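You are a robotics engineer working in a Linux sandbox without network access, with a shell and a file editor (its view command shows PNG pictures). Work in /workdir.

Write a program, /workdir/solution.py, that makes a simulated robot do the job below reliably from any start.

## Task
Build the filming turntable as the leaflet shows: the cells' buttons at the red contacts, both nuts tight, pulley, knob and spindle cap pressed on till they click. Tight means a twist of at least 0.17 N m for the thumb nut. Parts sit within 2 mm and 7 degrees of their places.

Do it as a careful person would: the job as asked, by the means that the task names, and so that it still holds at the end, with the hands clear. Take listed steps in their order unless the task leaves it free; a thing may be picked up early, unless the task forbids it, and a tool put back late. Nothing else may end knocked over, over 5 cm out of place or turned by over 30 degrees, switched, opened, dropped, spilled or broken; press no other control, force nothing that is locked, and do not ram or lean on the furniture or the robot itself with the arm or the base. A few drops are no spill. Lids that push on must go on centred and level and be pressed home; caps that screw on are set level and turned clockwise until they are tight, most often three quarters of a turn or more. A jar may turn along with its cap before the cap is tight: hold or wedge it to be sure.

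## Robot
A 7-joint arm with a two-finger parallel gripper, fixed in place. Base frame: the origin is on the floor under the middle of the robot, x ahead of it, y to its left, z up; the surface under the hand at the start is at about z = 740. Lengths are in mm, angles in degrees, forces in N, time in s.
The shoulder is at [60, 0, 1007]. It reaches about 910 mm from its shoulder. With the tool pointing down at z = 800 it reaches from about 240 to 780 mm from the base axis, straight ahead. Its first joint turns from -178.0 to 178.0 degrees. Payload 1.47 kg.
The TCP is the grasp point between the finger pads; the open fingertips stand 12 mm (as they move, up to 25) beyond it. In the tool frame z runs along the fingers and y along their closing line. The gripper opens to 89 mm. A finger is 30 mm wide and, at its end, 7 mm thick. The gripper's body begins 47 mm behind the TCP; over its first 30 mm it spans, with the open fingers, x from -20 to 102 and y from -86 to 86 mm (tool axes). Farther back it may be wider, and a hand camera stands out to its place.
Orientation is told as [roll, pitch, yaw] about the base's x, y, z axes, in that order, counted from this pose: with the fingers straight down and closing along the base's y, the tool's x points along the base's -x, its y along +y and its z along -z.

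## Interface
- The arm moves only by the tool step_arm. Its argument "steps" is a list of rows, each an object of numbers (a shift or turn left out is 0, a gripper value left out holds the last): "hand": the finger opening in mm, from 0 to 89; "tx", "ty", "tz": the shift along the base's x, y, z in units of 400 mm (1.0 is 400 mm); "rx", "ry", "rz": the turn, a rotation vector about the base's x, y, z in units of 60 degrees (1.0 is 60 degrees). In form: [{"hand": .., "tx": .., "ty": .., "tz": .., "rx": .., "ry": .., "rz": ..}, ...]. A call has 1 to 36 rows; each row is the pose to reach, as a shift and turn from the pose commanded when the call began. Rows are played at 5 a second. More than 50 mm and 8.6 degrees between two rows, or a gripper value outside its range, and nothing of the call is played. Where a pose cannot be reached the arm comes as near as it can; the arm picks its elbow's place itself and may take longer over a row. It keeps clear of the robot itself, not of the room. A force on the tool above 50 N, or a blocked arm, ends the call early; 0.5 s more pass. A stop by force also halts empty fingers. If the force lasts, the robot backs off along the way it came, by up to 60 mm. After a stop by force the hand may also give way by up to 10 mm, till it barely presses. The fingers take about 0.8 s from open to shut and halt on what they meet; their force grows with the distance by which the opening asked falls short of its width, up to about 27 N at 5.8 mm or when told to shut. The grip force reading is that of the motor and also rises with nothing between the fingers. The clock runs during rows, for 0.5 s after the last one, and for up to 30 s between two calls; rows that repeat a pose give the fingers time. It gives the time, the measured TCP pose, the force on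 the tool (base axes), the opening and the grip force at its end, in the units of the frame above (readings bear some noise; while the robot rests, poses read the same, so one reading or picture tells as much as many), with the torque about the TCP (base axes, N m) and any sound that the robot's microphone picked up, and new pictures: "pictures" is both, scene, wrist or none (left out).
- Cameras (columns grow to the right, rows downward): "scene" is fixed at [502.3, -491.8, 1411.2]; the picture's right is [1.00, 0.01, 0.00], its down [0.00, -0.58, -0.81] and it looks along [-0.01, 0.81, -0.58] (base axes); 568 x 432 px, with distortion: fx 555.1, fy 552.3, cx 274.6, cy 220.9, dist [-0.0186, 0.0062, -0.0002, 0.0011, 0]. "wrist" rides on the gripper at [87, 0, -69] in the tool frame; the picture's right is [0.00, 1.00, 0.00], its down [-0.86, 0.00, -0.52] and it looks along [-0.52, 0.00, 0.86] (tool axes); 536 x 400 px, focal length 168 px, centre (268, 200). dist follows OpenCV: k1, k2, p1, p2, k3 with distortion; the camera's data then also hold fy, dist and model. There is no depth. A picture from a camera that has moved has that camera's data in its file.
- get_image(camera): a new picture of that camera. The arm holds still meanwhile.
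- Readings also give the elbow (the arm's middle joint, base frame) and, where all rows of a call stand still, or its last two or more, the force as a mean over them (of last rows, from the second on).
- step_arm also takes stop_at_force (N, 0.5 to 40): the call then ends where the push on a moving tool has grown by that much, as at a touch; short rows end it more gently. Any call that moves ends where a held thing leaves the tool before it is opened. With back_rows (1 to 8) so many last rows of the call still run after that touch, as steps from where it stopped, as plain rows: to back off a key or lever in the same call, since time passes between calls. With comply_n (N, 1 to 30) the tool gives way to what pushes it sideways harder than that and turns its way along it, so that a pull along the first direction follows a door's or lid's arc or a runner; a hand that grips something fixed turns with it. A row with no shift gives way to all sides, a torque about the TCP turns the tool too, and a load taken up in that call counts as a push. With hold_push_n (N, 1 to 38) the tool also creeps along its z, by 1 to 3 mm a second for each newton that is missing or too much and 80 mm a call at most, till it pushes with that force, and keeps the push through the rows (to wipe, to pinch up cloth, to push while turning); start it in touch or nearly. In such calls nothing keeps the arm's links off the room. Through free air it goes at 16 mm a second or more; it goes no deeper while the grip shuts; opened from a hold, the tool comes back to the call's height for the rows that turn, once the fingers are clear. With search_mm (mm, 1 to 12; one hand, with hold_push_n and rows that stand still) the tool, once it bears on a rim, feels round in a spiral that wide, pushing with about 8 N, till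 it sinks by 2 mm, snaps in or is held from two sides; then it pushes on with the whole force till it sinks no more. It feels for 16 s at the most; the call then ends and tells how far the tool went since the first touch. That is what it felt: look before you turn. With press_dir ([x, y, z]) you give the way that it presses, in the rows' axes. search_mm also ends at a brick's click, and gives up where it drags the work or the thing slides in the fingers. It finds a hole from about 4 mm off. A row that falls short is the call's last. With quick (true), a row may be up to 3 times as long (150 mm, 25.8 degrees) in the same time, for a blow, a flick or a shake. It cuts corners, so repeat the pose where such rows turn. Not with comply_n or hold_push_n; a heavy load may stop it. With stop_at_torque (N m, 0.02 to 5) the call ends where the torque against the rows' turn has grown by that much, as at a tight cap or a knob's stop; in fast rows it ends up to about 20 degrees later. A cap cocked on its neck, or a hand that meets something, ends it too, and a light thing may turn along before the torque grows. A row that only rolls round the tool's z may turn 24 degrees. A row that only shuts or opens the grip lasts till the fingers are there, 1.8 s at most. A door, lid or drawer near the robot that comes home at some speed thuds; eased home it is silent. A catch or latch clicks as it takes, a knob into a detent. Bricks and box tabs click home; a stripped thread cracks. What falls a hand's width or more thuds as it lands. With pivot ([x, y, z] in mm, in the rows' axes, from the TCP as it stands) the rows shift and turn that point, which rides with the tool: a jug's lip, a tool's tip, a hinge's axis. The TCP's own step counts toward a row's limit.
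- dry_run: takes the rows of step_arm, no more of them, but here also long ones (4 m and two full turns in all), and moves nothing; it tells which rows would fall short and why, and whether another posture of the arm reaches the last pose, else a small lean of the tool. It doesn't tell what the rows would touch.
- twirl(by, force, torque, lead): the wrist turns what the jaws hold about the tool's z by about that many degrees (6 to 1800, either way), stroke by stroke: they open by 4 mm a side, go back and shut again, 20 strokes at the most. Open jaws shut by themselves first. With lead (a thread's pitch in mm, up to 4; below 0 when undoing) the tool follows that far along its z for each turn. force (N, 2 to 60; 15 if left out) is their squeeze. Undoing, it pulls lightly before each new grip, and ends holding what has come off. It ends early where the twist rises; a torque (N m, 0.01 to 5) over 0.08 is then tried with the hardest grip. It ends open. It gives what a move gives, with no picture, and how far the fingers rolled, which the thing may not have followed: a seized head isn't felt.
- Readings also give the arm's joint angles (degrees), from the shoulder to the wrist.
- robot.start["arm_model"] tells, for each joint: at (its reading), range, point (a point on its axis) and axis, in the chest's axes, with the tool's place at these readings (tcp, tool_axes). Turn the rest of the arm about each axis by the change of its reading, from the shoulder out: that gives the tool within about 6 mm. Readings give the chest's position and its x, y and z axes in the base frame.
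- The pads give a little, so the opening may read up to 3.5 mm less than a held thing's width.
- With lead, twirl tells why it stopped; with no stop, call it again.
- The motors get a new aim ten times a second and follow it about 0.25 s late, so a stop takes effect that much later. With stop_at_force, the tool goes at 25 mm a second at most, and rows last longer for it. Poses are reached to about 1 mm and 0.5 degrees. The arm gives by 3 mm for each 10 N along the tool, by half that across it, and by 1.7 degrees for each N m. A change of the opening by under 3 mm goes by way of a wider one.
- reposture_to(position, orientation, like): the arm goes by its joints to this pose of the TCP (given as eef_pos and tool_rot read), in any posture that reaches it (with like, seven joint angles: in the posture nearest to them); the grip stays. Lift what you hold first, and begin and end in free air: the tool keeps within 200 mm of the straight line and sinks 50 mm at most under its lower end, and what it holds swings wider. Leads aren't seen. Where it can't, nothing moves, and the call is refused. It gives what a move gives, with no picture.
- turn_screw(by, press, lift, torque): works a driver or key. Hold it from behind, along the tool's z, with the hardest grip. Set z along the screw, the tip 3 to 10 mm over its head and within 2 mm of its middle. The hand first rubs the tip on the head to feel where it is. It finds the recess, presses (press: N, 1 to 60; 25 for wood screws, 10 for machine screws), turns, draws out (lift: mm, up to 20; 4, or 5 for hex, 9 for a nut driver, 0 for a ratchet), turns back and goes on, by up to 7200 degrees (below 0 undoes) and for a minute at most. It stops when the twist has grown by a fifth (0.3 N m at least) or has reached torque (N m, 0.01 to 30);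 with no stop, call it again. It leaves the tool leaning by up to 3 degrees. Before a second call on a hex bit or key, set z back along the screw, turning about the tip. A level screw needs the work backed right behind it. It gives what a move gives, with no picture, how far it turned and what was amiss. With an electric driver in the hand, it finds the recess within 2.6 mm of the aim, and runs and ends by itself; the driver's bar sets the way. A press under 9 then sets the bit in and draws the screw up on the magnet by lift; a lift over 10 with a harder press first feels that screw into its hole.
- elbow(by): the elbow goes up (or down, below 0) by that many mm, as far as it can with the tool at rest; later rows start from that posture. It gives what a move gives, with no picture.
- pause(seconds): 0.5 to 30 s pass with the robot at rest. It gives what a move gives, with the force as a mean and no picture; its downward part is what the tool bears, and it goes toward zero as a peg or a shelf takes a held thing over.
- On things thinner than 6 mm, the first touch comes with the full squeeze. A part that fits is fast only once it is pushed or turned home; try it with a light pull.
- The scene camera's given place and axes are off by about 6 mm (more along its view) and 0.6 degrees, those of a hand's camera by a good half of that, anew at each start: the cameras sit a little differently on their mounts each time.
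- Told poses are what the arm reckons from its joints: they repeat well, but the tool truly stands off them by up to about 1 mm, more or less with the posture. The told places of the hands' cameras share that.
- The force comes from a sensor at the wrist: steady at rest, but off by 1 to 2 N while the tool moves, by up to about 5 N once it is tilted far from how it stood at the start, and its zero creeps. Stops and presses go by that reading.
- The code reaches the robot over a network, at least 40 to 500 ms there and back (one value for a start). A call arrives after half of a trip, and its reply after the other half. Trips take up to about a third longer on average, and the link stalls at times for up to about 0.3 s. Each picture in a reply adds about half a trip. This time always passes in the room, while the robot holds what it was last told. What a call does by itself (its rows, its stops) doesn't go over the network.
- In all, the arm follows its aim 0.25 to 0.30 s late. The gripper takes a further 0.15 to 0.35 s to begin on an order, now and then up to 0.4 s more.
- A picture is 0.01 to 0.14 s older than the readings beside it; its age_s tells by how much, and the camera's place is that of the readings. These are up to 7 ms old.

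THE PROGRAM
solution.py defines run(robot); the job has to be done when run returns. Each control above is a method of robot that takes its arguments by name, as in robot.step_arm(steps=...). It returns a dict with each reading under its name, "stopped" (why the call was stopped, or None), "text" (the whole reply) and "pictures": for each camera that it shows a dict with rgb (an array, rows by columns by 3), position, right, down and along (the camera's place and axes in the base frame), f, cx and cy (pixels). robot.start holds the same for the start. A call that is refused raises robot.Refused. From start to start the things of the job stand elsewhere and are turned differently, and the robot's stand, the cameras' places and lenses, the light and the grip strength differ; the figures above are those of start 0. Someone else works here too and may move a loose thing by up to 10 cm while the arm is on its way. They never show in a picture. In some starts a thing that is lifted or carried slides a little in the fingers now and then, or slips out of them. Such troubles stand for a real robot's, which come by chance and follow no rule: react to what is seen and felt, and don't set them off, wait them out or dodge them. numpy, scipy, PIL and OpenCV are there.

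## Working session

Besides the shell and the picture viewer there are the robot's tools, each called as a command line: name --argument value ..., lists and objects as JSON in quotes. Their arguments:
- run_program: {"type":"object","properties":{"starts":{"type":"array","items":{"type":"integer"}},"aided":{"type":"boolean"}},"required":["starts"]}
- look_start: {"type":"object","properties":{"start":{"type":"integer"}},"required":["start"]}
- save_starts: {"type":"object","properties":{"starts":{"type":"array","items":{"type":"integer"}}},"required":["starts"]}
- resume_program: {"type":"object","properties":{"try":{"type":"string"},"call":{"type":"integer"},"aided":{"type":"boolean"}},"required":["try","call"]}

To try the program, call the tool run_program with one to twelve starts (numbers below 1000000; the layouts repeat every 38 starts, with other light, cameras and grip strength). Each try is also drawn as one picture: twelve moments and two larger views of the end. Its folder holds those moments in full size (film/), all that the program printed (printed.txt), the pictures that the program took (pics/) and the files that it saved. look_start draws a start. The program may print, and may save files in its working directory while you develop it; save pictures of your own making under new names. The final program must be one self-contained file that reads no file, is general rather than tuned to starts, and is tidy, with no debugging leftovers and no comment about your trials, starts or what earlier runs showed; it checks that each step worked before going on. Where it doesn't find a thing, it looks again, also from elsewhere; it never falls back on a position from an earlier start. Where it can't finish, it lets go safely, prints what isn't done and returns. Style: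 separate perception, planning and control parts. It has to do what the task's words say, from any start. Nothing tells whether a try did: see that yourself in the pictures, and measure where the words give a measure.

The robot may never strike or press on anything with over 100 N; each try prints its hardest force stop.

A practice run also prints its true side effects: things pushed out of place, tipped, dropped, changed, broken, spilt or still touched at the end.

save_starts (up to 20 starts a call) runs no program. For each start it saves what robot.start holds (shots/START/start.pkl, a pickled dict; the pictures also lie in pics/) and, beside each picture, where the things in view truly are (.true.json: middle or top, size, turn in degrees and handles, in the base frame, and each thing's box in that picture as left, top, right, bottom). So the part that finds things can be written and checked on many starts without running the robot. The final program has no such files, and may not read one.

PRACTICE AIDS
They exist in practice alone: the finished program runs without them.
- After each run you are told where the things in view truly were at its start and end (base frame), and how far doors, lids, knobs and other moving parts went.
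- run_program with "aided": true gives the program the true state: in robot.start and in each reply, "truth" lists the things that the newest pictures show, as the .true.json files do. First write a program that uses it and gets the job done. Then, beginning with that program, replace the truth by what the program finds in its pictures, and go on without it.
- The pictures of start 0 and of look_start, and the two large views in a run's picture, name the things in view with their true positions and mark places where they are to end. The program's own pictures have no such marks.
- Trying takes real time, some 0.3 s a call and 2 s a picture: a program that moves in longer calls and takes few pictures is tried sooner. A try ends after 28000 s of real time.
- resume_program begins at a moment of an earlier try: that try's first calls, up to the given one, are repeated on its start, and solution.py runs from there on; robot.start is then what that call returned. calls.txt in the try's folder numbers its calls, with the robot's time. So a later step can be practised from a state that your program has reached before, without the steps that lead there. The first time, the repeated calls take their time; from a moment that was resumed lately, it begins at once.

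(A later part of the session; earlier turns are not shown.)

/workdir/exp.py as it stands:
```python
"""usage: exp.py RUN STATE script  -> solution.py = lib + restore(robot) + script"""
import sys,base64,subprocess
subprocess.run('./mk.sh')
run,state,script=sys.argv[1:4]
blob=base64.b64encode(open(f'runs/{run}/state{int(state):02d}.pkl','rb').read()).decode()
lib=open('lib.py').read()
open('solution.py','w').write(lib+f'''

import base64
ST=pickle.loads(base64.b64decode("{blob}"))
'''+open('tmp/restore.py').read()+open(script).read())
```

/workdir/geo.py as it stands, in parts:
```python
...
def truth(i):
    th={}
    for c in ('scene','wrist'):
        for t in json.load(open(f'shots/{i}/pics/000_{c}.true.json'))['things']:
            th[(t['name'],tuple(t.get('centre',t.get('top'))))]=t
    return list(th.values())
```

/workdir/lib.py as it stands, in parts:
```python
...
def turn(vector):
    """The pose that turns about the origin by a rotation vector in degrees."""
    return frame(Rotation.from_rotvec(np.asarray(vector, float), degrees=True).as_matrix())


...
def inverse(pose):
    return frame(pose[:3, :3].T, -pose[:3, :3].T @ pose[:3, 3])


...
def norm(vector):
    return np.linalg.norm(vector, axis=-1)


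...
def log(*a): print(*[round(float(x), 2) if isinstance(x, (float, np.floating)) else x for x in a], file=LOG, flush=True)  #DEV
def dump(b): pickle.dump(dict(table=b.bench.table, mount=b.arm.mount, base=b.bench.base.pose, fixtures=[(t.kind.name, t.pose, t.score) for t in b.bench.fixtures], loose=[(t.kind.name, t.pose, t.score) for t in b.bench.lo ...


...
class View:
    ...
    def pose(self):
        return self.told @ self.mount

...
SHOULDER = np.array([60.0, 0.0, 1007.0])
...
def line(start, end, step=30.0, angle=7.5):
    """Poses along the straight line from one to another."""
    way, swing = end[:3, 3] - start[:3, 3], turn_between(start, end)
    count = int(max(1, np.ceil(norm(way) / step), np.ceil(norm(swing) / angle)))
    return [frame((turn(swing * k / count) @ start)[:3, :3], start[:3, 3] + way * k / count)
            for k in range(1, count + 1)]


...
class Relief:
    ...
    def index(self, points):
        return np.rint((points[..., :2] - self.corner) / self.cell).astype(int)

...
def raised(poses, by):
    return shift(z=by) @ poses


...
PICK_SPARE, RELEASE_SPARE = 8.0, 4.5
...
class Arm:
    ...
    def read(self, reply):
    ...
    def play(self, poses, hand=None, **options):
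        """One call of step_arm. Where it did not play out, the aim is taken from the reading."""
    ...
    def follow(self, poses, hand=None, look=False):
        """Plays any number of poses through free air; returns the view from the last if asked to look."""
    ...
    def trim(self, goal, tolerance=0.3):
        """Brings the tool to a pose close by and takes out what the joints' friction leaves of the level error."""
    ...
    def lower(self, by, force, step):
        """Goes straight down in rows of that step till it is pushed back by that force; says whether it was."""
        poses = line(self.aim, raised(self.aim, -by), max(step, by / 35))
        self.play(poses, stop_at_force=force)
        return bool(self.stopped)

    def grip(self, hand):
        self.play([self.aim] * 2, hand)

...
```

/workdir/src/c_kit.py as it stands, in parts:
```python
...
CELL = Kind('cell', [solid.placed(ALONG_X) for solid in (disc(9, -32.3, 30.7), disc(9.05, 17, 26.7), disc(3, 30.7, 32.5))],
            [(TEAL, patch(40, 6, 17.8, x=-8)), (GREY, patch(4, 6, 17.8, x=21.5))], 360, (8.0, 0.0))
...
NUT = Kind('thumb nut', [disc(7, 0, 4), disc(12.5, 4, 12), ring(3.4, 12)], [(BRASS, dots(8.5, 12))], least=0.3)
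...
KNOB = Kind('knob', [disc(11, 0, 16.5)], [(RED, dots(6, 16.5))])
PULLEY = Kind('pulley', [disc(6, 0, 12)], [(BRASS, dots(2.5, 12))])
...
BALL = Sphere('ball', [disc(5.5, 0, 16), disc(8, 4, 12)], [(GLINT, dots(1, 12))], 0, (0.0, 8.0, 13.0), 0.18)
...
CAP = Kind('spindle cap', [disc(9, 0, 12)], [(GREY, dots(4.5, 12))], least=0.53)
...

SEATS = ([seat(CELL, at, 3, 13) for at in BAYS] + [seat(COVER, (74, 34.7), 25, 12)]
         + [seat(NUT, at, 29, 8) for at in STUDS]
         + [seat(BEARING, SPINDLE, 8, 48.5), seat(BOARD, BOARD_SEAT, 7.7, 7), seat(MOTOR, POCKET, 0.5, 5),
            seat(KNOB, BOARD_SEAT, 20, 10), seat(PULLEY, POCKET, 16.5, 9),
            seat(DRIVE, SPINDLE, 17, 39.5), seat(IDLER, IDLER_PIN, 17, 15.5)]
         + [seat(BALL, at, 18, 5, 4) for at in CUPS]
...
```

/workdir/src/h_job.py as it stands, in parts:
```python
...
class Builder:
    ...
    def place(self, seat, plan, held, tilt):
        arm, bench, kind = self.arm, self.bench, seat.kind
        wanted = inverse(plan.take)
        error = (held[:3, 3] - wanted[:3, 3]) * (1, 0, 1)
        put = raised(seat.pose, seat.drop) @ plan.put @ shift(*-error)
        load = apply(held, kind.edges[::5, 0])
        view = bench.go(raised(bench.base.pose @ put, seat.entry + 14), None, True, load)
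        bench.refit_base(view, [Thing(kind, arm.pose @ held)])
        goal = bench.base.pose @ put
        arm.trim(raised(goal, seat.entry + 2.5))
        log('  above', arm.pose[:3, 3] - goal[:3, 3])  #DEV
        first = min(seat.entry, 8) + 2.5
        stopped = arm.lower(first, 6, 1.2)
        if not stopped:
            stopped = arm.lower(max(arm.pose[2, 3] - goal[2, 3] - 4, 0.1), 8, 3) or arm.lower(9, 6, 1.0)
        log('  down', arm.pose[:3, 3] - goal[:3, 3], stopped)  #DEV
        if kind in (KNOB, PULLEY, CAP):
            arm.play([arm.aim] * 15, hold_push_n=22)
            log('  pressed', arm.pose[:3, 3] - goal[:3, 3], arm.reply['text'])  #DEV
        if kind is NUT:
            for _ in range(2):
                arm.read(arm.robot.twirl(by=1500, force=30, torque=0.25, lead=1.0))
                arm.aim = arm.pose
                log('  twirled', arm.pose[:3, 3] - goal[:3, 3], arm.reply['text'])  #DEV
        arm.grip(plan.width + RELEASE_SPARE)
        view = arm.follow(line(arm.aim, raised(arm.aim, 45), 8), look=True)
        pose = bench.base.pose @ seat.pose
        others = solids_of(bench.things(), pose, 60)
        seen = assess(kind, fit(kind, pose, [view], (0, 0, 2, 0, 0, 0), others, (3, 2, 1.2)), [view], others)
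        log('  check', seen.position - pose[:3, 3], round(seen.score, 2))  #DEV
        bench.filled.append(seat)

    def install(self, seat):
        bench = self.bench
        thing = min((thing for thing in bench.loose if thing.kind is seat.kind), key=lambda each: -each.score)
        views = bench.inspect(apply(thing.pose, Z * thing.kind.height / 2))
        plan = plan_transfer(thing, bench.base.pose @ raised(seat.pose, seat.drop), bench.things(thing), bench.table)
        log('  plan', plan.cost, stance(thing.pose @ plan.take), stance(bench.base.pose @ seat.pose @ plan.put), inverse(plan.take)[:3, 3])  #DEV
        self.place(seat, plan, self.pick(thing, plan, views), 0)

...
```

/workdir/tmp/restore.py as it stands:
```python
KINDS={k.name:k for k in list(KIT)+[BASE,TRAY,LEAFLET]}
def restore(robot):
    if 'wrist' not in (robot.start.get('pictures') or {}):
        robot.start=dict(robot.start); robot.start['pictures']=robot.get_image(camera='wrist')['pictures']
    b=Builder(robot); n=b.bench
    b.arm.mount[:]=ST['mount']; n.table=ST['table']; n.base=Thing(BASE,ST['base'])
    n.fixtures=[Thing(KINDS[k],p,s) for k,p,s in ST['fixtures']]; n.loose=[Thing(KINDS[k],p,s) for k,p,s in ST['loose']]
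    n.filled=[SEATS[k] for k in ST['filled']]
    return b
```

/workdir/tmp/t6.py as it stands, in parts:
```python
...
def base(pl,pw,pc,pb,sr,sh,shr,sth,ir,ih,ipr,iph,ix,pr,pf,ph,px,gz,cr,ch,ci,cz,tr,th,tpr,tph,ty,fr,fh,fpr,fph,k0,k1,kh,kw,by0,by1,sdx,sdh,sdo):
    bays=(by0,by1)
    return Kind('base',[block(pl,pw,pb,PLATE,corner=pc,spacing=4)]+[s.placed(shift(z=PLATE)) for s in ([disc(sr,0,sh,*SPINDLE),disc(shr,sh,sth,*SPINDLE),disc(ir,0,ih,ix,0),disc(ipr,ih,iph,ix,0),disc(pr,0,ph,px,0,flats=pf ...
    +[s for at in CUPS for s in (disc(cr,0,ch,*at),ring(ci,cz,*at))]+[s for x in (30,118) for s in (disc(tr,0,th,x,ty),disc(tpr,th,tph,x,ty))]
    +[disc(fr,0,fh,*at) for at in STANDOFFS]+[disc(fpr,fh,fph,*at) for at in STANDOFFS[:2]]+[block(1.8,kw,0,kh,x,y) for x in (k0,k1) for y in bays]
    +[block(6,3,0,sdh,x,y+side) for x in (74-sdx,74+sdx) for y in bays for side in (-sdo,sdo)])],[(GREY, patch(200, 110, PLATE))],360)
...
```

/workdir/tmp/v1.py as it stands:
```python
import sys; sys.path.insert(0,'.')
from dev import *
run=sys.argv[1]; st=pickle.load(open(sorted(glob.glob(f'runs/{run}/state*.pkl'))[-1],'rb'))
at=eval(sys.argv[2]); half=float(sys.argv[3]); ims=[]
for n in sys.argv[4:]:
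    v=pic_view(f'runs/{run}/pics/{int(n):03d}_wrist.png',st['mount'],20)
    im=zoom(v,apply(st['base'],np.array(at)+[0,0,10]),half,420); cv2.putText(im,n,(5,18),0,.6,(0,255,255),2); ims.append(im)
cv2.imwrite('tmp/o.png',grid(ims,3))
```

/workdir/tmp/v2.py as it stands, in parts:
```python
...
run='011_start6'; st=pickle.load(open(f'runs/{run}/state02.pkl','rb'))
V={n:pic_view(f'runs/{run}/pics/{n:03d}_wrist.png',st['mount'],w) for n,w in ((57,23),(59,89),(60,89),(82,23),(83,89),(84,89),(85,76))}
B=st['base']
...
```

```bash
cd /workdir && python - <<'E'
p='src/h_job.py'; s=open(p).read()
a=s.index("        arm.trim(raised(goal, seat.entry + 2.5))"); b=s.index("        arm.grip(plan.width + RELEASE_SPARE)")
s=s[:a]+'''        arm.follow(line(arm.aim, raised(goal, seat.entry + 7), 6))
        rel = lambda: (inverse(bench.base.pose)[:3, :3] @ (arm.pose[:3, 3] - goal[:3, 3]))
        log('  above', rel())  #DEV
        for _ in range(3):
            stopped = arm.lower(max(rel()[2] + (0 if kind is BALL else 6), 0.1), 5, 1.2)
            log('  down', rel(), stopped)  #DEV
            if kind in (BALL, NUT):
                break
            before = rel()[2]
            arm.play([arm.aim] * 5, hold_push_n=30 if kind in (KNOB, PULLEY, CAP) else 12, search_mm=3, press_dir=[0, 0, -1])
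            log('  searched', rel(), arm.stopped, re.findall('the tool went.*', arm.reply['text']))  #DEV
            if before - rel()[2] < 1.5 or 'heard' in arm.reply['text']:
                break
        if kind is NUT:
            j7 = arm.reply['joint angles'][6]
            for _ in range(4):
                arm.read(arm.robot.twirl(by=1500, force=30, torque=0.25, lead=1.0))
                arm.aim = arm.pose
                log('  twirled', rel(), arm.reply['text'].split('chest axes')[1].split('\\n')[1:])  #DEV
                if arm.stopped:
                    break
            back = j7 - arm.reply['joint angles'][6]
            arm.follow([arm.aim @ turn(Z * back * k / 20) for k in range(1, 21)])
'''+s[b:]
open(p,'w').write(s)
p='src/c_kit.py'; s=open(p).read()
s=s.replace("seat(CELL, at, 3, 13)","seat(CELL, at, 4, 14)")
open(p,'w').write(s)
E
cat > tmp/x2.py <<'E'
def run(robot):
    b=restore(robot)
    for seat in ([SEATS[1], SEATS[0]] + SEATS[2:])[len(b.bench.filled):]:
        log('==', seat.kind.name); dump(b); b.install(seat)
E
python exp.py 011_start6 0 tmp/x2.py; sed -n 18,25p runs/011_start6/calls.txt
```

```text
18 59.1 s step_arm
19 61.7 s step_arm
20 64.0 s step_arm
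21 66.6 s step_arm
22 69.3 s step_arm
23 100.5 s elbow
24 105.2 s step_arm
25 107.4 s step_arm
```

resume_program --try "011_start6" --call 22

```text
start 6: the program ran to its end; ended at 1218 s after 326 calls; force stops 0; side effects: none; picture: runs/014_start6/film.png
truly, at the start (base frame, mm): turntable base middle [378.0, 449.0, 773.0], turned -46.0 degrees; small motor middle [571.0, 33.0, 752.0], turned -80.0 degrees; idler wheel middle [127.0, 519.0, 747.0], turned 145.0 degrees; thrust bearing middle [255.0, 405.0, 744.0], turned -119.0 degrees; drive wheel middle [61.0, 442.0, 748.0], turned -13.0 degrees; steel ball middle [125.0, 380.0, 748.0], turned 143.0 degrees; steel ball middle [394.0, 227.0, 748.0], turned 53.0 degrees; steel ball middle [664.0, 286.0, 748.0], turned 32.0 degrees; steel ball middle [479.0, 114.0, 748.0], turned 0.0 degrees; cell cover middle [596.0, 285.0, 759.0], turned -45.0 degrees; control board middle [503.0, 307.0, 759.0], turned 70.0 degrees; turntable platter middle [224.0, 605.0, 747.0], turned -43.0 degrees; walnut riser middle [78.0, 637.0, 757.0], turned 139.0 degrees; drive pulley middle [387.0, 291.0, 746.0], turned 81.0 degrees; teal cell middle [490.0, 238.0, 757.0], turned -45.0 degrees; teal cell middle [549.0, 179.0, 757.0], turned -45.0 degrees
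truly, at the end (base frame, mm): turntable base middle [377.0, 447.0, 773.0], turned -46.0 degrees; cell cover middle [453.0, 418.0, 777.0], turned 135.0 degrees; control board middle [405.0, 363.0, 769.0], turned -45.0 degrees; turntable platter middle [340.0, 485.0, 791.0], turned -57.0 degrees; walnut riser middle [339.0, 485.0, 806.0], turned 109.0 degrees; teal cell middle [443.0, 408.0, 763.0], turned -46.0 degrees; thumb nut middle [484.0, 387.0, 785.0], turned 123.0 degrees; thumb nut middle [423.0, 450.0, 785.0], turned 152.0 degrees; speed knob middle [405.0, 363.0, 779.0], turned -167.0 degrees; turntable leaflet middle [534.0, 573.0, 873.0], turned -44.0 degrees; parts rest middle [548.0, 237.0, 748.0], turned -45.0 degrees
```

```bash
cd /workdir && grep -v "^     " runs/014_start6/log.txt | cut -c1-260; grep heard runs/014_start6/log.txt | sed 's/w .*heard/heard/'
```

```text
== cell
  seen cell [490.52 237.67 748.6 ] [-0.48 -0.81  0.  ] 0.78 0
  seen cell [550.3  178.99 748.6 ] [-0.67 -0.01  0.  ] 0.8 0
  plan 1.77 [491.76  28.9  779.65  -0.     0.   -73.4 ] [591.37  46.74 785.65   0.     0.   -92.12] [ 0.    0.   31.04]
  last look [ 0.13 -0.9   0.  ] 0.67
  at take [0.44 0.07 0.85]
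  held [-0.37  0.   30.2 ] width 18.0 18
  base [-0.07  0.22 -0.57] -0.16 0.25
  above [-0.18 -0.49 20.9 ]
  down [0.31 0.29 8.9 ] True
  searched [0.24 0.22 3.1 ] stopped in row 5: it sank and bears again, or is held from two sides; the commanded pose is now the measured one ['the tool went since the first touch: [-0.1, -0.4, -5.5]']
  check [ 0.    0.   -2.16] 0.66
== cell
  seen cell [550.1  178.01 748.6 ] [-0.19 -0.98  0.  ] 0.77 0
  plan 2.72 [521.43  19.96 779.65  -0.     0.   -63.68] [562.    46.87 785.65   0.     0.   -92.4 ] [ 0.    0.   31.04]
  last look [-0.22 -0.98  0.  ] 0.7
  at take [-0.18 -0.3  -0.35]
  held [-0.15  0.31 31.5 ] width 18.0 18
  base [ 0.39  0.2  -0.39] -0.16 0.09
  above [-0.23 -0.04 20.8 ]
  down [0.69 0.33 6.1 ] True
  searched [ 0.76 -0.03  0.3 ] stopped in row 5: it sank and bears again, or is held from two sides; the commanded pose is now the measured one ['the tool went since the first touch: [-0.2, -0.4, -4.9]']
  check [ 0.    0.   -1.07] 0.58
== cover
  seen cover [597.78 284.98 757.6 ] [0.55 0.09 0.  ] 0.93 0
  seen control board [503.38 307.22 748.6 ] [-0.44 -0.61  0.  ] 0.53 0
  plan 0.8 [608.62  27.92 778.61  -0.     0.   -72.85] [576.79  46.79 796.61   0.     0.    87.53] [ 0.    0.   21.01]
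  last look [-0.09 -0.1   0.  ] 0.92
  at take [ 0.12 -0.16 -0.99]
  held [-0.08  0.33 22.2 ] width 54.0 54
  base [-0.15 -1.02 -0.45] 0.18 0.45
  above [ 0.1  -0.54 19.  ]
  down [-0.12  0.38 11.8 ] True
  searched [-2.67  0.36 -0.3 ] stopped in row 5: it sank and bears again, or is held from two sides; the commanded pose is now the measured one ['the tool went since the first touch: [-2.3, 1.3, -12.0]']
  down [-2.53  0.78 -0.3 ] True
  searched [-1.24 -1.47 -0.1 ] stopped in row 5: it sank and bears again, or is held from two sides; the commanded pose is now the measured one ['the tool went since the first touch: [-0.9, -2.2, 0.1]']
  check [ 0.    0.   -1.27] 0.89
== thumb nut
  seen thumb nut [413.22 126.89 740.6 ] [-0.79  0.13  0.  ] 0.65 0
  plan 0.06 [375.32  19.76 768.66   0.     0.    -4.76] [579.57  51.09 807.66   0.     0.    -6.6 ] [ 0.    0.   28.06]
  last look [0.92 0.17 0.  ] 0.85
  at take [-0.13 -0.11  0.26]
  held [ 0.32  0.16 27.7 ] width 24.5 25
  base [ 0.14 -0.07 -0.15] -0.15 0.61
  above [-0.35  0.41 14.7 ]
  down [-1.06  0.12  6.1 ] True
  twirled [-0.84 -0.23  3.  ] ['fingers rolled: 1080.0', 'strokes: 7']
  twirled [-0.85  0.48  0.4 ] ['fingers rolled: 900.0', 'strokes: 6']
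  twirled [-0.98 -0.37  0.6 ] ['fingers rolled: 184.0', 'strokes: 4', 'stopped: the twist at the wrist rose to the torque asked for']
  check [ 0.    0.   -0.24] 0.71
== thumb nut
  seen thumb nut [265.8  229.74 740.6 ] [-0.25  0.33  0.  ] 0.71 0
  plan 0.03 [308.44  48.15 768.66   0.     0.    -3.15] [575.89  42.34 807.66   0.     0.     2.01] [ 0.    0.   28.06]
  last look [-0.22 -0.08  0.  ] 0.87
  at take [ 0.31 -0.18 -0.04]
  held [-0.41  0.23 28.2 ] width 24.8 25
  base [-0.95 -0.38 -0.36] -0.17 0.49
  above [ 0.27 -0.07 15.3 ]
  down [-0.3   0.21  6.1 ] True
  twirled [-0.3   0.35  2.9 ] ['fingers rolled: 1090.0', 'strokes: 7']
  twirled [-0.29 -0.22  0.3 ] ['fingers rolled: 900.0', 'strokes: 6']
  twirled [-0.09  0.28  0.9 ] ['fingers rolled: 183.0', 'strokes: 4', 'stopped: the twist at the wrist rose to the torque asked for']
  check [ 0.    0.   -0.88] 0.67
== thrust bearing
  seen thrust bearing [254.82 405.3  740.6 ] [-0.26 -0.16  0.  ] 0.89 0
  plan 1.17 [449.69  64.33 768.18  -0.     0.    -4.33] [560.81  59.99 786.18   0.     0.    -0.81] [ 0.    0.   27.58]
  last look [0.59 0.49 0.  ] 0.77
  at take [0.11 0.01 0.08]
  held [ 0.17  0.03 27.2 ] width 28.0 28
  base [1.03 0.56 0.13] -0.04 0.68
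  above [ 0.19  0.39 55.1 ]
  down [-0.16 -0.25  0.2 ] True
  searched [-0.14 -1.24  0.  ] stopped in row 5: it sank and bears again, or is held from two sides; the commanded pose is now the measured one ['the tool went since the first touch: [-0.8, -0.9, -0.1]']
  check [0.   0.   0.49] 0.7
== control board
  seen control board [503.44 307.72 748.6 ] [0.05 0.5  0.  ] 0.7 0
  plan 2.5 [539.75  34.76 780.65   0.     0.    36.2 ] [503.04  46.4  790.35   0.     0.   -92.27] [ 0.    0.   32.05]
  last look [0.4  0.18 0.  ] 0.73
  at take [0.41 0.19 0.45]
  held [-0.26  0.28 32.  ] width 17.2 17
  base [-0.5  -0.55  0.21] 0.3 0.11
  above [-0.24  0.47 13.9 ]
  down [-0.66  0.04  0.3 ] True
  searched [-2.08  0.59 -0.2 ] stopped in row 5: it sank and bears again, or is held from two sides; the commanded pose is now the measured one ['the tool went since the first touch: [-0.7, 1.0, -0.6]']
  check [0.   0.   0.33] 0.54
== motor
  seen motor [572.77  32.12 740.6 ] [-0.82 -0.83  0.  ] 0.46 0
  plan 4.28 [514.85   2.59 772.76  -0.     0.   -82.61] [548.95  54.54 783.26   0.     0.    79.89] [-9.   -0.   32.16]
  last look [-0.6   0.08  0.  ] 0.53
  at take [-0.65 -0.61  0.26]
  held [-8.24  0.5  32.03] width 24.8 24.8
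  base [ 0.27  0.22 -0.32] -0.27 0.76
  above [-0.79 -0.12 10.67]
  down [0.12 0.67 4.47] True
  searched [-5.82  0.72  1.67] stopped in row 5: it sank and bears again, or is held from two sides; the commanded pose is now the measured one ['the tool went since the first touch: [-2.5, 3.1, -1.2]']
  down [-5.75  0.94  1.77] True
  searched [-6.45 -0.06  1.37] stopped in row 5: it sank and bears again, or is held from two sides; the commanded pose is now the measured one ['the tool went since the first touch: [-1.2, -0.5, -0.4]']
  check [ 0.    0.   -2.51] 0.28
== knob
  seen knob [295.6  272.26 740.6 ] [-0.1  -0.55  0.  ] 0.9 0
  plan 1.03 [360.04  49.13 770.41   0.     0.    -4.13] [502.68  46.39 800.41   0.     0.    -2.23] [ 0.    0.   29.81]
  last look [ 0.39 -0.35  0.  ] 0.75
  at take [0.24 0.04 0.21]
  held [-0.27  0.13 29.7 ] width 21.5 22
  base [-0.37  0.07 -0.33] 0.13 0.38
  above [-0.11  0.04 16.4 ]
  down [-0.6  -0.18  0.5 ] True
  searched [-0.37 -1.09 -5.9 ] stopped in row 5: it sank and bears again, or is held from two sides; the commanded pose is now the measured one ['the tool went since the first touch: [-0.6, -0.7, -6.3]']
  down [-0.24 -0.81 -6.1 ] False
  searched [-0.37 -1.52 -6.3 ] stopped in row 5: it sank and bears again, or is held from two sides; the commanded pose is now the measured one ['the tool went since the first touch: [-1.0, -0.7, -0.1]']
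  check [ 0.    0.   -2.32] 0.74
== pulley
  seen pulley [387.73 290.97 740.6 ] [-0.72 -0.01  0.  ] 0.62 0
  seen ball [394.84 227.41 740.6 ] [-0.11 -0.3   0.  ] 0.57 0
  plan 3.17 [447.24  41.67 768.27   0.     0.     3.33] [549.13  54.57 794.77   0.     0.    79.72] [-9.    0.   27.67]
  last look [ 1.25 -0.25  0.  ] 0.71
  at take [-0.38 -0.93  0.37]
  held [-8.76  0.96 27.4 ] width 11.5 12
  base [ 0.29 -0.32 -0.1 ] -0.16 0.74
  above [ 0.6   0.26 15.8 ]
  down [-0.47  1.02  8.3 ] True
  searched [-0.03  0.04  7.  ] None ['the tool went since the first touch: [-0.8, -1.4, -0.9]']
  check [0.   0.   0.13] -0.12
== drive wheel
  seen drive wheel [ 61.06 441.38 740.6 ] [ 0.02 -0.34  0.  ] 0.93 0
  seen spindle cap [128.75 409.49 740.6 ] [-0.53  1.04  0.  ] 0.8 0
  plan 0.72 [441.38  89.86 774.61   0.     0.     0.14] [561.2   59.92 801.61   0.     0.    -0.79] [ 0.    0.   34.01]
  last look [-0.06  1.13  0.  ] 0.85
  at take [0.43 0.22 0.11]
  held [-0.59  0.26 34.  ] width 23.2 24
  base [0.03 0.55 0.08] -0.17 0.65
  above [-0.66 -3.28 40.8 ]
  down [-1.16 -3.08 39.9 ] True
  searched [-0.48 -1.22  0.1 ] stopped in row 5: it sank and bears again, or is held from two sides; the commanded pose is now the measured one ['the tool went since the first touch: [1.6, 0.7, -39.8]']
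  down [-0.49 -1.08  0.1 ] True
  searched [-0.25 -2.56 -0.2 ] stopped in row 5: it sank and bears again, or is held from two sides; the commanded pose is now the measured one ['the tool went since the first touch: [-0.8, -1.4, -0.3]']
  check [0.   0.   0.06] 0.77
== idler wheel
  seen idler wheel [127.18 519.44 740.6 ] [-0.42 -0.89  0.  ] 0.87 0
  plan 2.57 [523.76  82.63 768.18   0.     0.     7.37] [551.68  55.71 795.18   0.     0.    78.25] [ 0.    0.   27.58]
  last look [ 0.46 -0.93  0.  ] 0.73
  at take [ 0.22  0.01 -0.12]
  held [-0.27 -0.16 27.7 ] width 27.5 28
  base [-0.13 -0.37 -0.18] 0.21 0.72
  above [-0.1   0.52 22.2 ]
  down [0.18 0.95 3.4 ] True
  searched [0.12 0.03 2.  ] stopped in row 5: it sank and bears again, or is held from two sides; the commanded pose is now the measured one ['the tool went since the first touch: [-0.6, -1.0, -1.0]']
  check [ 0.    0.   -0.02] 0.76
== ball
  seen ball [394.5  226.53 740.6 ] [-0.34 -0.88  0.  ] 0.42 0
  plan 0.19 [403.98  34.11 769.77   0.     0.    -4.11] [536.56  65.07 797.77   0.     0.    -5.9 ] [ 0.    0.   29.17]
  last look [ 0.11 -0.11  0.  ] -0.08
  at take [-0.55 -0.1   0.37]
  held [ 0.5   0.36 28.8 ] width 16.0 16
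  base [0.37 1.2  0.27] 0.09 0.65
  above [ 0.09 -0.06 11.  ]
  down [-0.12  0.    0.4 ] False
  check [ 0.    0.   -0.75] 0.03
== ball
  seen spindle cap [128.53 409.1  740.6 ] [-0.21 -0.39  0.  ] 0.76 0
  seen ball [124.84 379.34 740.6 ] [-0.44 -0.2   0.  ] 0.48 0
  plan 0.38 [384.85  80.3  769.77   0.     0.    -5.3 ] [610.99  62.5  797.77   0.     0.    41.76] [ 0.    0.   29.17]
  last look [0.41 0.64 0.  ] 0.4
  at take [0.12 0.15 0.17]
  held [-0.2  -0.25 29.2 ] width 16.0 16
  base [-0.29 -0.98 -0.4 ] -0.06 0.64
  above [ 0.05  0.21 11.6 ]
  down [ 0.69  0.01 -0.7 ] False
  check [0.   0.   2.52] 0.33
== ball
  seen ball [664.7  285.95 740.6 ] [ 0.23 -0.04  0.  ] 0.36 0
  plan 0.8 [673.61  25.45 769.77   0.     0.    19.55] [519.06  56.83 797.77   0.     0.   -12.63] [-5.   -0.   29.17]
  last look [ 0.47 -0.34  0.  ] 0.37
  at take [-0.28 -0.39  0.07]
  held [-4.58  0.45 28.8 ] width 16.0 16
  base [ 0.03  0.23 -0.25] 0.03 0.57
  above [-0.11 -0.24 10.9 ]
  down [-0.33  0.26  1.  ] False
  check [ 0.    0.   -1.28] 0.04
== ball
  seen ball [479.82 113.59 740.6 ] [-1.11 -0.25  0.  ] 0.33 0
  plan 0.2 [434.92  15.14 769.77   0.     0.    -0.14] [590.52  55.3  797.77   0.     0.   -11.06] [ 0.    0.   29.17]
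  last look [-1.3  -0.47  0.  ] -0.08
  at take [-0.   -0.13 -0.43]
  held [ 0.05  0.21 29.7 ] width 16.0 16
  base [ 0.56  0.18 -0.02] -0.06 0.53
  above [ 0.36  0.39 11.6 ]
  down [0.29 0.74 0.2 ] False
  check [0.   0.   2.99] 0.5
== platter
  seen platter [224.05 607.23 740.6 ] [0.34 1.46 0.  ] 0.57 0
  plan 0.86 [629.    74.88 771.45   0.     0.     0.12] [562.15  59.91 815.45   0.     0.    -0.74] [ 0.    0.   30.85]
  last look [0.06 0.76 0.  ] 0.48
  at take [ 0.47 -0.07  0.05]
  held [-0.5  -0.08 30.8 ] width 34.0 30
  base [-0.45 -0.52 -0.22] 0.17 0.43
  above [ 0.44  0.14 28.8 ]
  down [-1.12  0.97  3.2 ] True
  searched [-1.76  0.75 -0.7 ] stopped in row 5: it sank and bears again, or is held from two sides; the commanded pose is now the measured one ['the tool went since the first touch: [-0.8, 0.2, -0.5]']
  down [-1.9   1.03 -0.7 ] True
  searched [-0.76  0.06 -0.8 ] stopped in row 5: it sank and bears again, or is held from two sides; the commanded pose is now the measured one ['the tool went since the first touch: [-0.3, -1.4, -0.1]']
  check [ 0.    0.   -2.42] 0.57
== spindle cap
  seen spindle cap [128.6  409.53 740.6 ] [0.07 0.42 0.  ] 0.85 0
  plan 0.89 [415.23  80.49 768.27   0.     0.    -5.49] [561.32  59.93 827.77   0.     0.    -0.6 ] [ 0.    0.   27.67]
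  last look [1.24 0.57 0.  ] 0.63
  at take [0.3  0.26 1.07]
  held [-0.03 -0.   27.8 ] width 17.5 18
  base [-0.83 -1.24 -0.96] 0.41 0.44
  above [-0.24  0.31 13.5 ]
  down [-0.8   0.74  1.6 ] True
  searched [-1.37  1.44 -0.7 ] stopped in row 5: it sank and bears again, or is held from two sides; the commanded pose is now the measured one ['the tool went since the first touch: [0.1, 0.8, -2.1]']
  check [ 0.    0.   -1.19] 0.64
== riser
  seen riser [ 77.52 636.73 740.6 ] [-0.08 -0.19  0.  ] 0.8 0
  plan 0.01 [636.97  88.42 770.26   0.     0.     1.58] [559.47  59.95 818.26   0.     0.    -0.2 ] [ 0.    0.   29.66]
  last look [0.39 0.55 0.  ] 0.82
  at take [ 0.44 -0.38  0.16]
  held [-0.74  0.38 30.  ] width 53.2 54
  base [0.01 2.08 0.26] -0.14 0.42
  above [ 0.14 -0.28 32.5 ]
  down [ 0.34  0.5  10.9 ] True
  searched [ 1.35 -2.32  0.9 ] stopped in row 5: it sank and bears again, or is held from two sides; the commanded pose is now the measured one ['the tool went since the first touch: [-1.2, -3.2, -10.1]']
  down [ 1.28 -2.11  0.9 ] True
  searched [ 0.93 -2.89  0.7 ] stopped in row 5: it sank and bears again, or is held from two sides; the commanded pose is now the measured one ['the tool went since the first touch: [-1.1, -0.9, -0.1]']
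  check [0.   0.   2.22] 0.83
     104.3 [465.7 430.4 787.9] heard: snap
     139.4 [445.1 409.5 786.4] heard: snap
     764.1 [406.2 364.6 800.8] heard: snap
     1159.2 [340.2 486.3 827.2] heard: snap
```

```bash
cd /workdir && ls runs/014_start6/pics | grep png | tr '\n' ' ' | sed 's/_wrist.png//g'; echo; awk '/== motor/,/== drive/' runs/014_start6/log.txt | cut -c1-150 | grep -v "^     .*\] *$" | head -40; grep -n "" runs/014_start6/calls.txt | sed -n 1,3p
```

```text
032 035 037 038 050 056 058 059 061 068 075 076 078 079 088 097 099 100 102 113 125 126 127 128 135 146 147 148 149 155 161 162 163 164 171 177 178 179 180 187 195 197 198 199 205 213 214 215 216 227 232 234 236 237 247 254 255 256 258 269 274 275 276 278 288 292 293 295 296 307 311 312 313 314 324 328 329 330 332 338 342 343 344 345 351 359 360 361 362 370 375 376 377 378 390 397 
== motor
  seen motor [572.77  32.12 740.6 ] [-0.82 -0.83  0.  ] 0.46 0
  plan 4.28 [514.85   2.59 772.76  -0.     0.   -82.61] [548.95  54.54 783.26   0.     0.    79.89] [-9.   -0.   32.16]
  last look [-0.6   0.08  0.  ] 0.53
  at take [-0.65 -0.61  0.26]
  held [-8.24  0.5  32.03] width 24.8 24.8
  base [ 0.27  0.22 -0.32] -0.27 0.76
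  above [-0.79 -0.12 10.67]
     717.2 [379.8 447.2 787.6] w 24.8 F [ 0.2 -0.1  0.5] T [-0.01  0.09  0.01] stopped in row 9: the force on the tool changed by as much as was asked
  down [0.12 0.67 4.47] True
     725.0 [375.7 451.5 784.8] w 24.8 F [ 0.7 -1.1  0.9] T [0.03 0.07 0.  ] stopped in row 5: it sank and bears again, or is held from two sides; the 
  searched [-5.82  0.72  1.67] stopped in row 5: it sank and bears again, or is held from two sides; the commanded pose is now the measured one ['the 
     726.4 [375.9 451.6 784.9] w 24.8 F [ 0.3 -0.8  1. ] T [0.05 0.01 0.01] stopped in row 4: the force on the tool changed by as much as was asked; t
  down [-5.75  0.94  1.77] True
     732.7 [374.7 451.4 784.5] w 24.8 F [ 1.2 -0.7  1.2] T [ 0.03 -0.01  0.02] stopped in row 5: it sank and bears again, or is held from two sides; t
  searched [-6.45 -0.06  1.37] stopped in row 5: it sank and bears again, or is held from two sides; the commanded pose is now the measured one ['the 
  check [ 0.    0.   -2.51] 0.28
== knob
     737.7 [375.  451.2 829. ] w 29.5 F [ 0.4 -0.2  0.5] T [0.04 0.05 0.01]  out of reach, approached as far as the arm can: row 1
  seen knob [295.6  272.26 740.6 ] [-0.1  -0.55  0.  ] 0.9 0
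  plan 1.03 [360.04  49.13 770.41   0.     0.    -4.13] [502.68  46.39 800.41   0.     0.    -2.23] [ 0.    0.   29.81]
  last look [ 0.39 -0.35  0.  ] 0.75
  at take [0.24 0.04 0.21]
  held [-0.27  0.13 29.7 ] width 21.5 22
  base [-0.37  0.07 -0.33] 0.13 0.38
  above [-0.11  0.04 16.4 ]
     764.1 [406.2 364.6 800.8] w 21.5 F [ 0.2 -0.7  1. ] T [0.08 0.06 0.01] stopped in row 17: the force on the tool changed by as much as was asked; 
  down [-0.6  -0.18  0.5 ] True
     776.2 [405.7 363.8 794.4] w 21.2 F [0.6 0.  0.1] T [0.13 0.07 0.01] stopped in row 5: it sank and bears again, or is held from two sides; the com
  searched [-0.37 -1.09 -5.9 ] stopped in row 5: it sank and bears again, or is held from two sides; the commanded pose is now the measured one ['the 
  down [-0.24 -0.81 -6.1 ] False
     787.1 [405.4 363.5 794. ] w 21.2 F [-0.1  0.5  0.8] T [0.02 0.05 0.01] stopped in row 5: it sank and bears again, or is held from two sides; the 
  searched [-0.37 -1.52 -6.3 ] stopped in row 5: it sank and bears again, or is held from two sides; the commanded pose is now the measured one ['the 
  check [ 0.    0.   -2.32] 0.74
== pulley
  seen pulley [387.73 290.97 740.6 ] [-0.72 -0.01  0.  ] 0.62 0
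  seen ball [394.84 227.41 740.6 ] [-0.11 -0.3   0.  ] 0.57 0
  plan 3.17 [447.24  41.67 768.27   0.     0.     3.33] [549.13  54.57 794.77   0.     0.    79.72] [-9.    0.   27.67]
  last look [ 1.25 -0.25  0.  ] 0.71
  at take [-0.38 -0.93  0.37]
1:1 5.7 s step_arm
2:2 12.1 s step_arm
3:3 15.7 s step_arm
```

View /workdir/runs/014_start6/film.png

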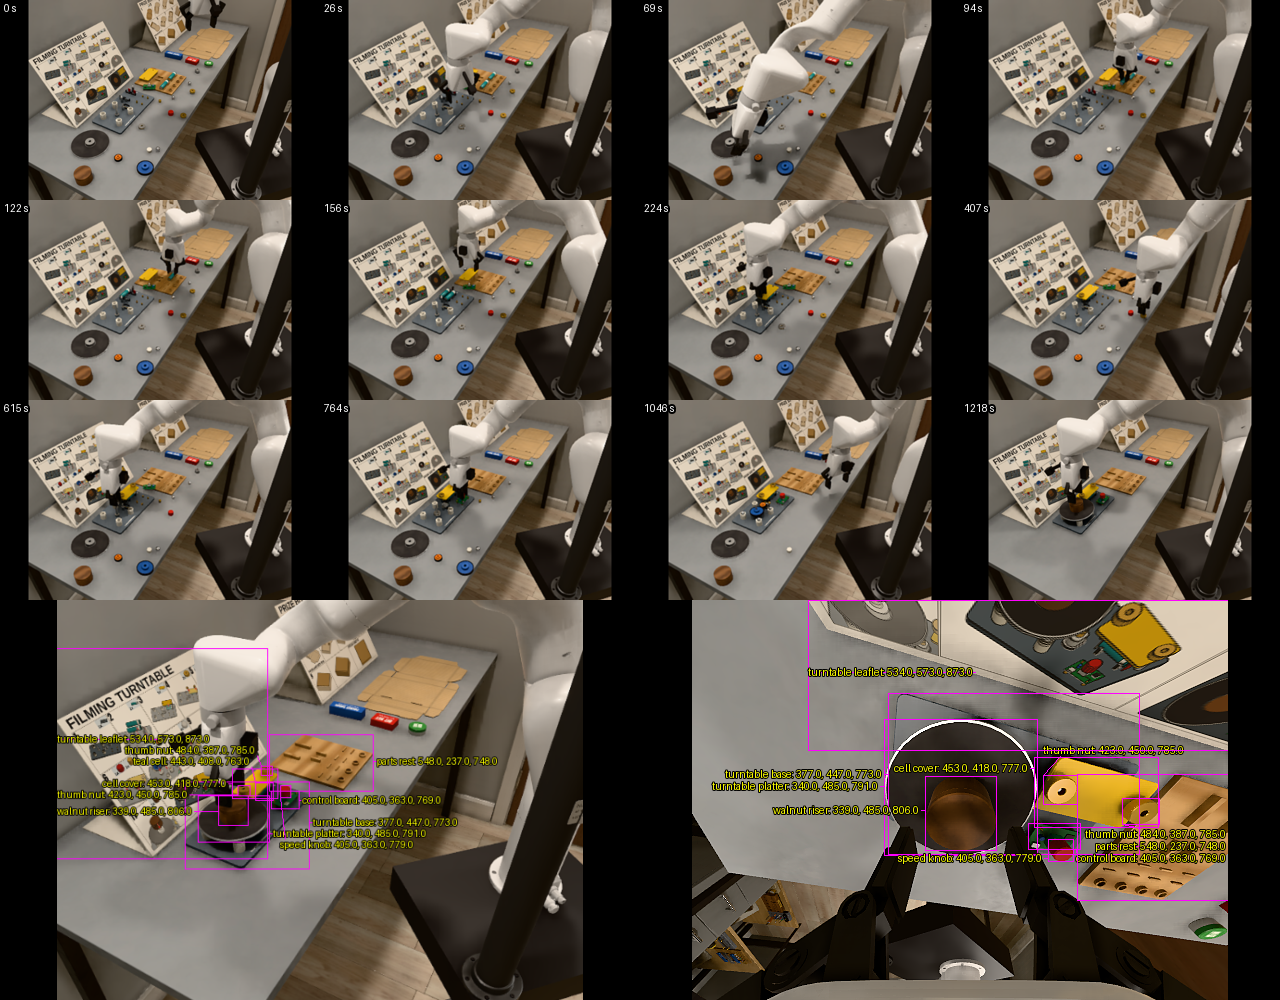

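```bash
cd /workdir && python tmp/v1.py 014_start6 "(9.65,0,12)" 36 195 205 213 247 254 269 274 288 292
```

```text
(no output)
```

View /workdir/tmp/o.png

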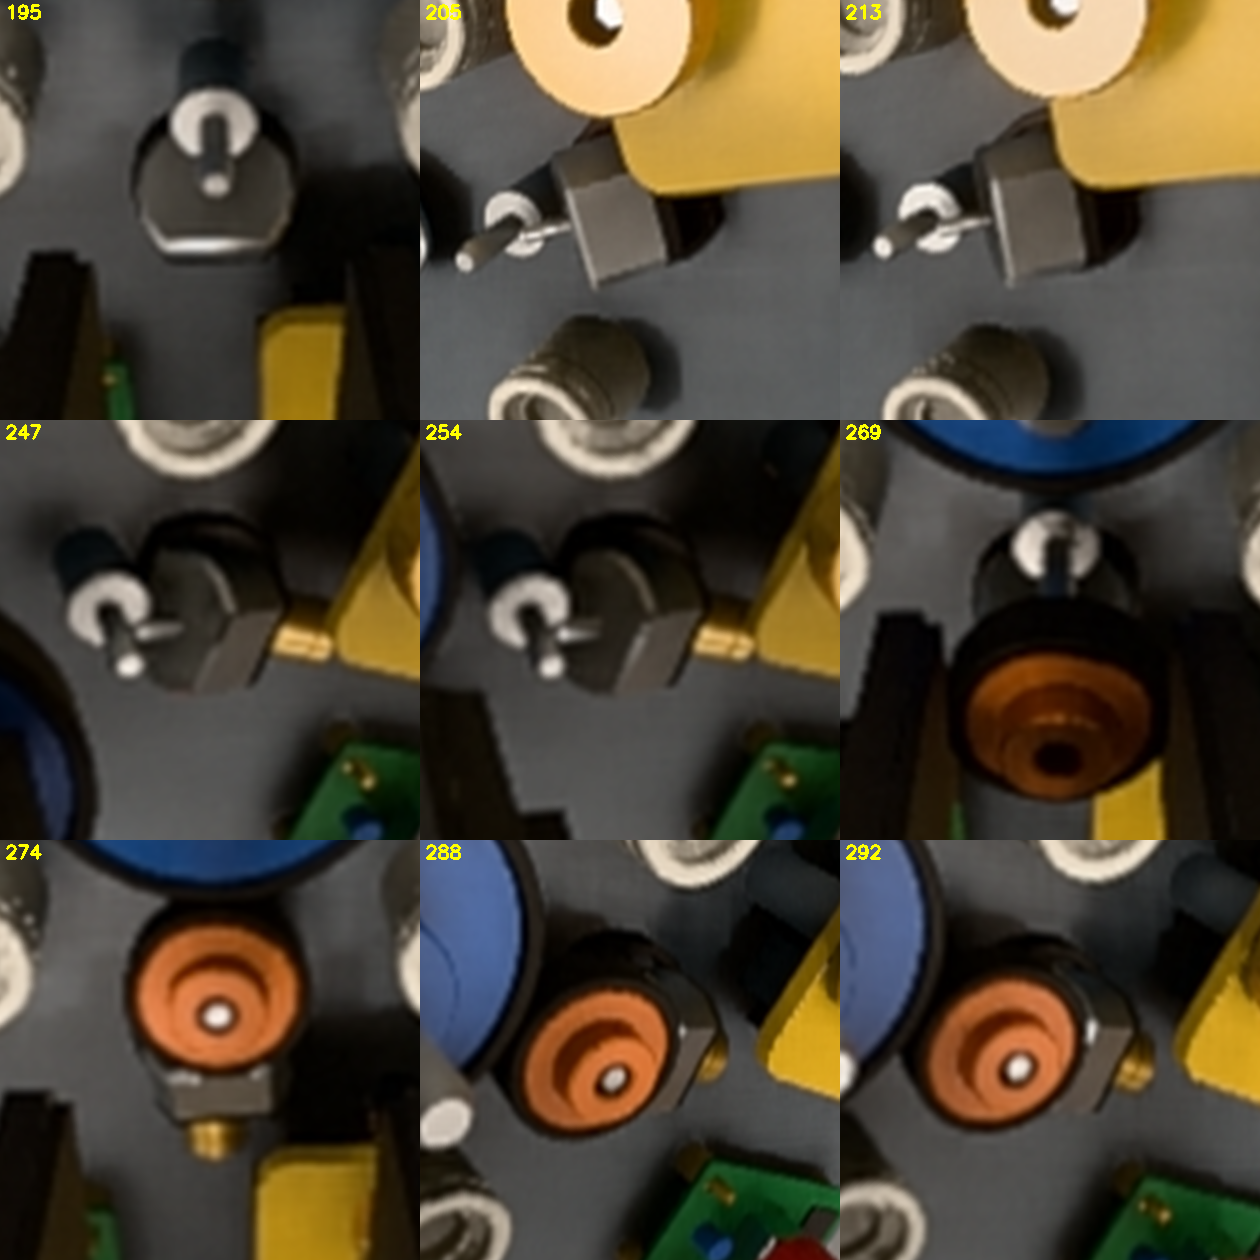

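```bash
cd /workdir && awk '/== drive/,/== idler/' runs/014_start6/log.txt | cut -c1-330 | sed -n 14,26p; cat geo.py | head -40; cat > tmp/t9.py <<'E'
import sys; sys.path.insert(0,'.')
from dev import *
from geo import truth
R=lambda p: norm(np.array(p[:2])-SHOULDER[:2])
for i in range(38):
    T=truth(i)
    if i==0: print(T[0])
E
python tmp/t9.py | head -3
```

```text
     859.6 [ 60.9 440.8 787.8] w 32.0 F [ 0.3 -0.2  0.2] T [0.04 0.04 0.  ] 
     860.4 [ 61.2 441.9 787.6] w 32.0 F [0.3 0.  0.4] T [0.01 0.03 0.  ] 
     862.2 [ 61.3 441.8 774.5] w 32.0 F [ 0.4 -0.1  0.3] T [0.04 0.05 0.01] 
  at take [0.43 0.22 0.11]
     863.8 [ 61.3 441.9 774.6] w 23.2 F [ 0.5 -0.2  0.2] T [0.04 0.05 0.  ] 
  held [-0.59  0.26 34.  ] width 23.2 24
     865.9 [ 61.3 442.1 799.8] w 23.2 F [ 0.6 -0.3 -0.1] T [0.05 0.08 0.01] 
     869.2 [338.8 484.  849.4] w 23.2 F [ 0.2 -0.2 -0.1] T [0.03 0.03 0.  ] 
  base [0.03 0.55 0.08] -0.17 0.65
     871.0 [338.9 485.  842.4] w 23.2 F [ 0.3 -0.2 -0.1] T [0.05 0.04 0.01] 
  above [-0.66 -3.28 40.8 ]
     872.5 [338.7 485.5 841.5] w 23.2 F [ 0.2 -0.4  0.6] T [0.03 0.03 0.01] stopped in row 5: the force on the tool changed by as much as was asked; the commanded pose now lies on the row's line, as far along as the tool got
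  down [-1.16 -3.08 39.9 ] True
import numpy as np, cv2, json, pickle
def cam_load(p):
    c=json.load(open(p.replace('.png','.json')))
    for k in ('position','right','down','along'): c[k]=np.array(c[k],float)
    c['rgb']=cv2.imread(p)[:,:,::-1].copy()
    return c
def K(c): return np.array([[c['f'],0,c['cx']],[0,c.get('fy',c['f']),c['cy']],[0,0,1.]])
def proj(c,P):
    P=np.asarray(P,float); R=np.array([c['right'],c['down'],c['along']])
    q=(P.reshape(-1,3)-c['position'])@R.T
    d=np.array(c.get('dist',np.zeros(5)),float)
    u,_=cv2.projectPoints(q,np.zeros(3),np.zeros(3),K(c),d)
    return u.reshape(P.shape[:-1]+(2,))
def ray(c,uv):
    uv=np.asarray(uv,float); d=np.array(c.get('dist',np.zeros(5)),float)
    n=cv2.undistortPoints(uv.reshape(-1,1,2),K(c),d).reshape(-1,2)
    r=n[:,:1]*c['right']+n[:,1:]*c['down']+c['along']
    return r.reshape(uv.shape[:-1]+(3,))
def onz(c,uv,z):
    r=ray(c,uv); return c['position']+r*((z-c['position'][2])/r[...,2:])
def truth(i):
    th={}
    for c in ('scene','wrist'):
        for t in json.load(open(f'shots/{i}/pics/000_{c}.true.json'))['things']:
            th[(t['name'],tuple(t.get('centre',t.get('top'))))]=t
    return list(th.values())
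{'name': 'turntable base', 'centre': [541.0, 367.0, 773.0], 'size': [260.0, 144.0, 67.0], 'yaw': -56.0, 'tilt': 0, 'foot_top_z': [740.0, 807.0], 'box': [259, 113, 408, 236]}
```

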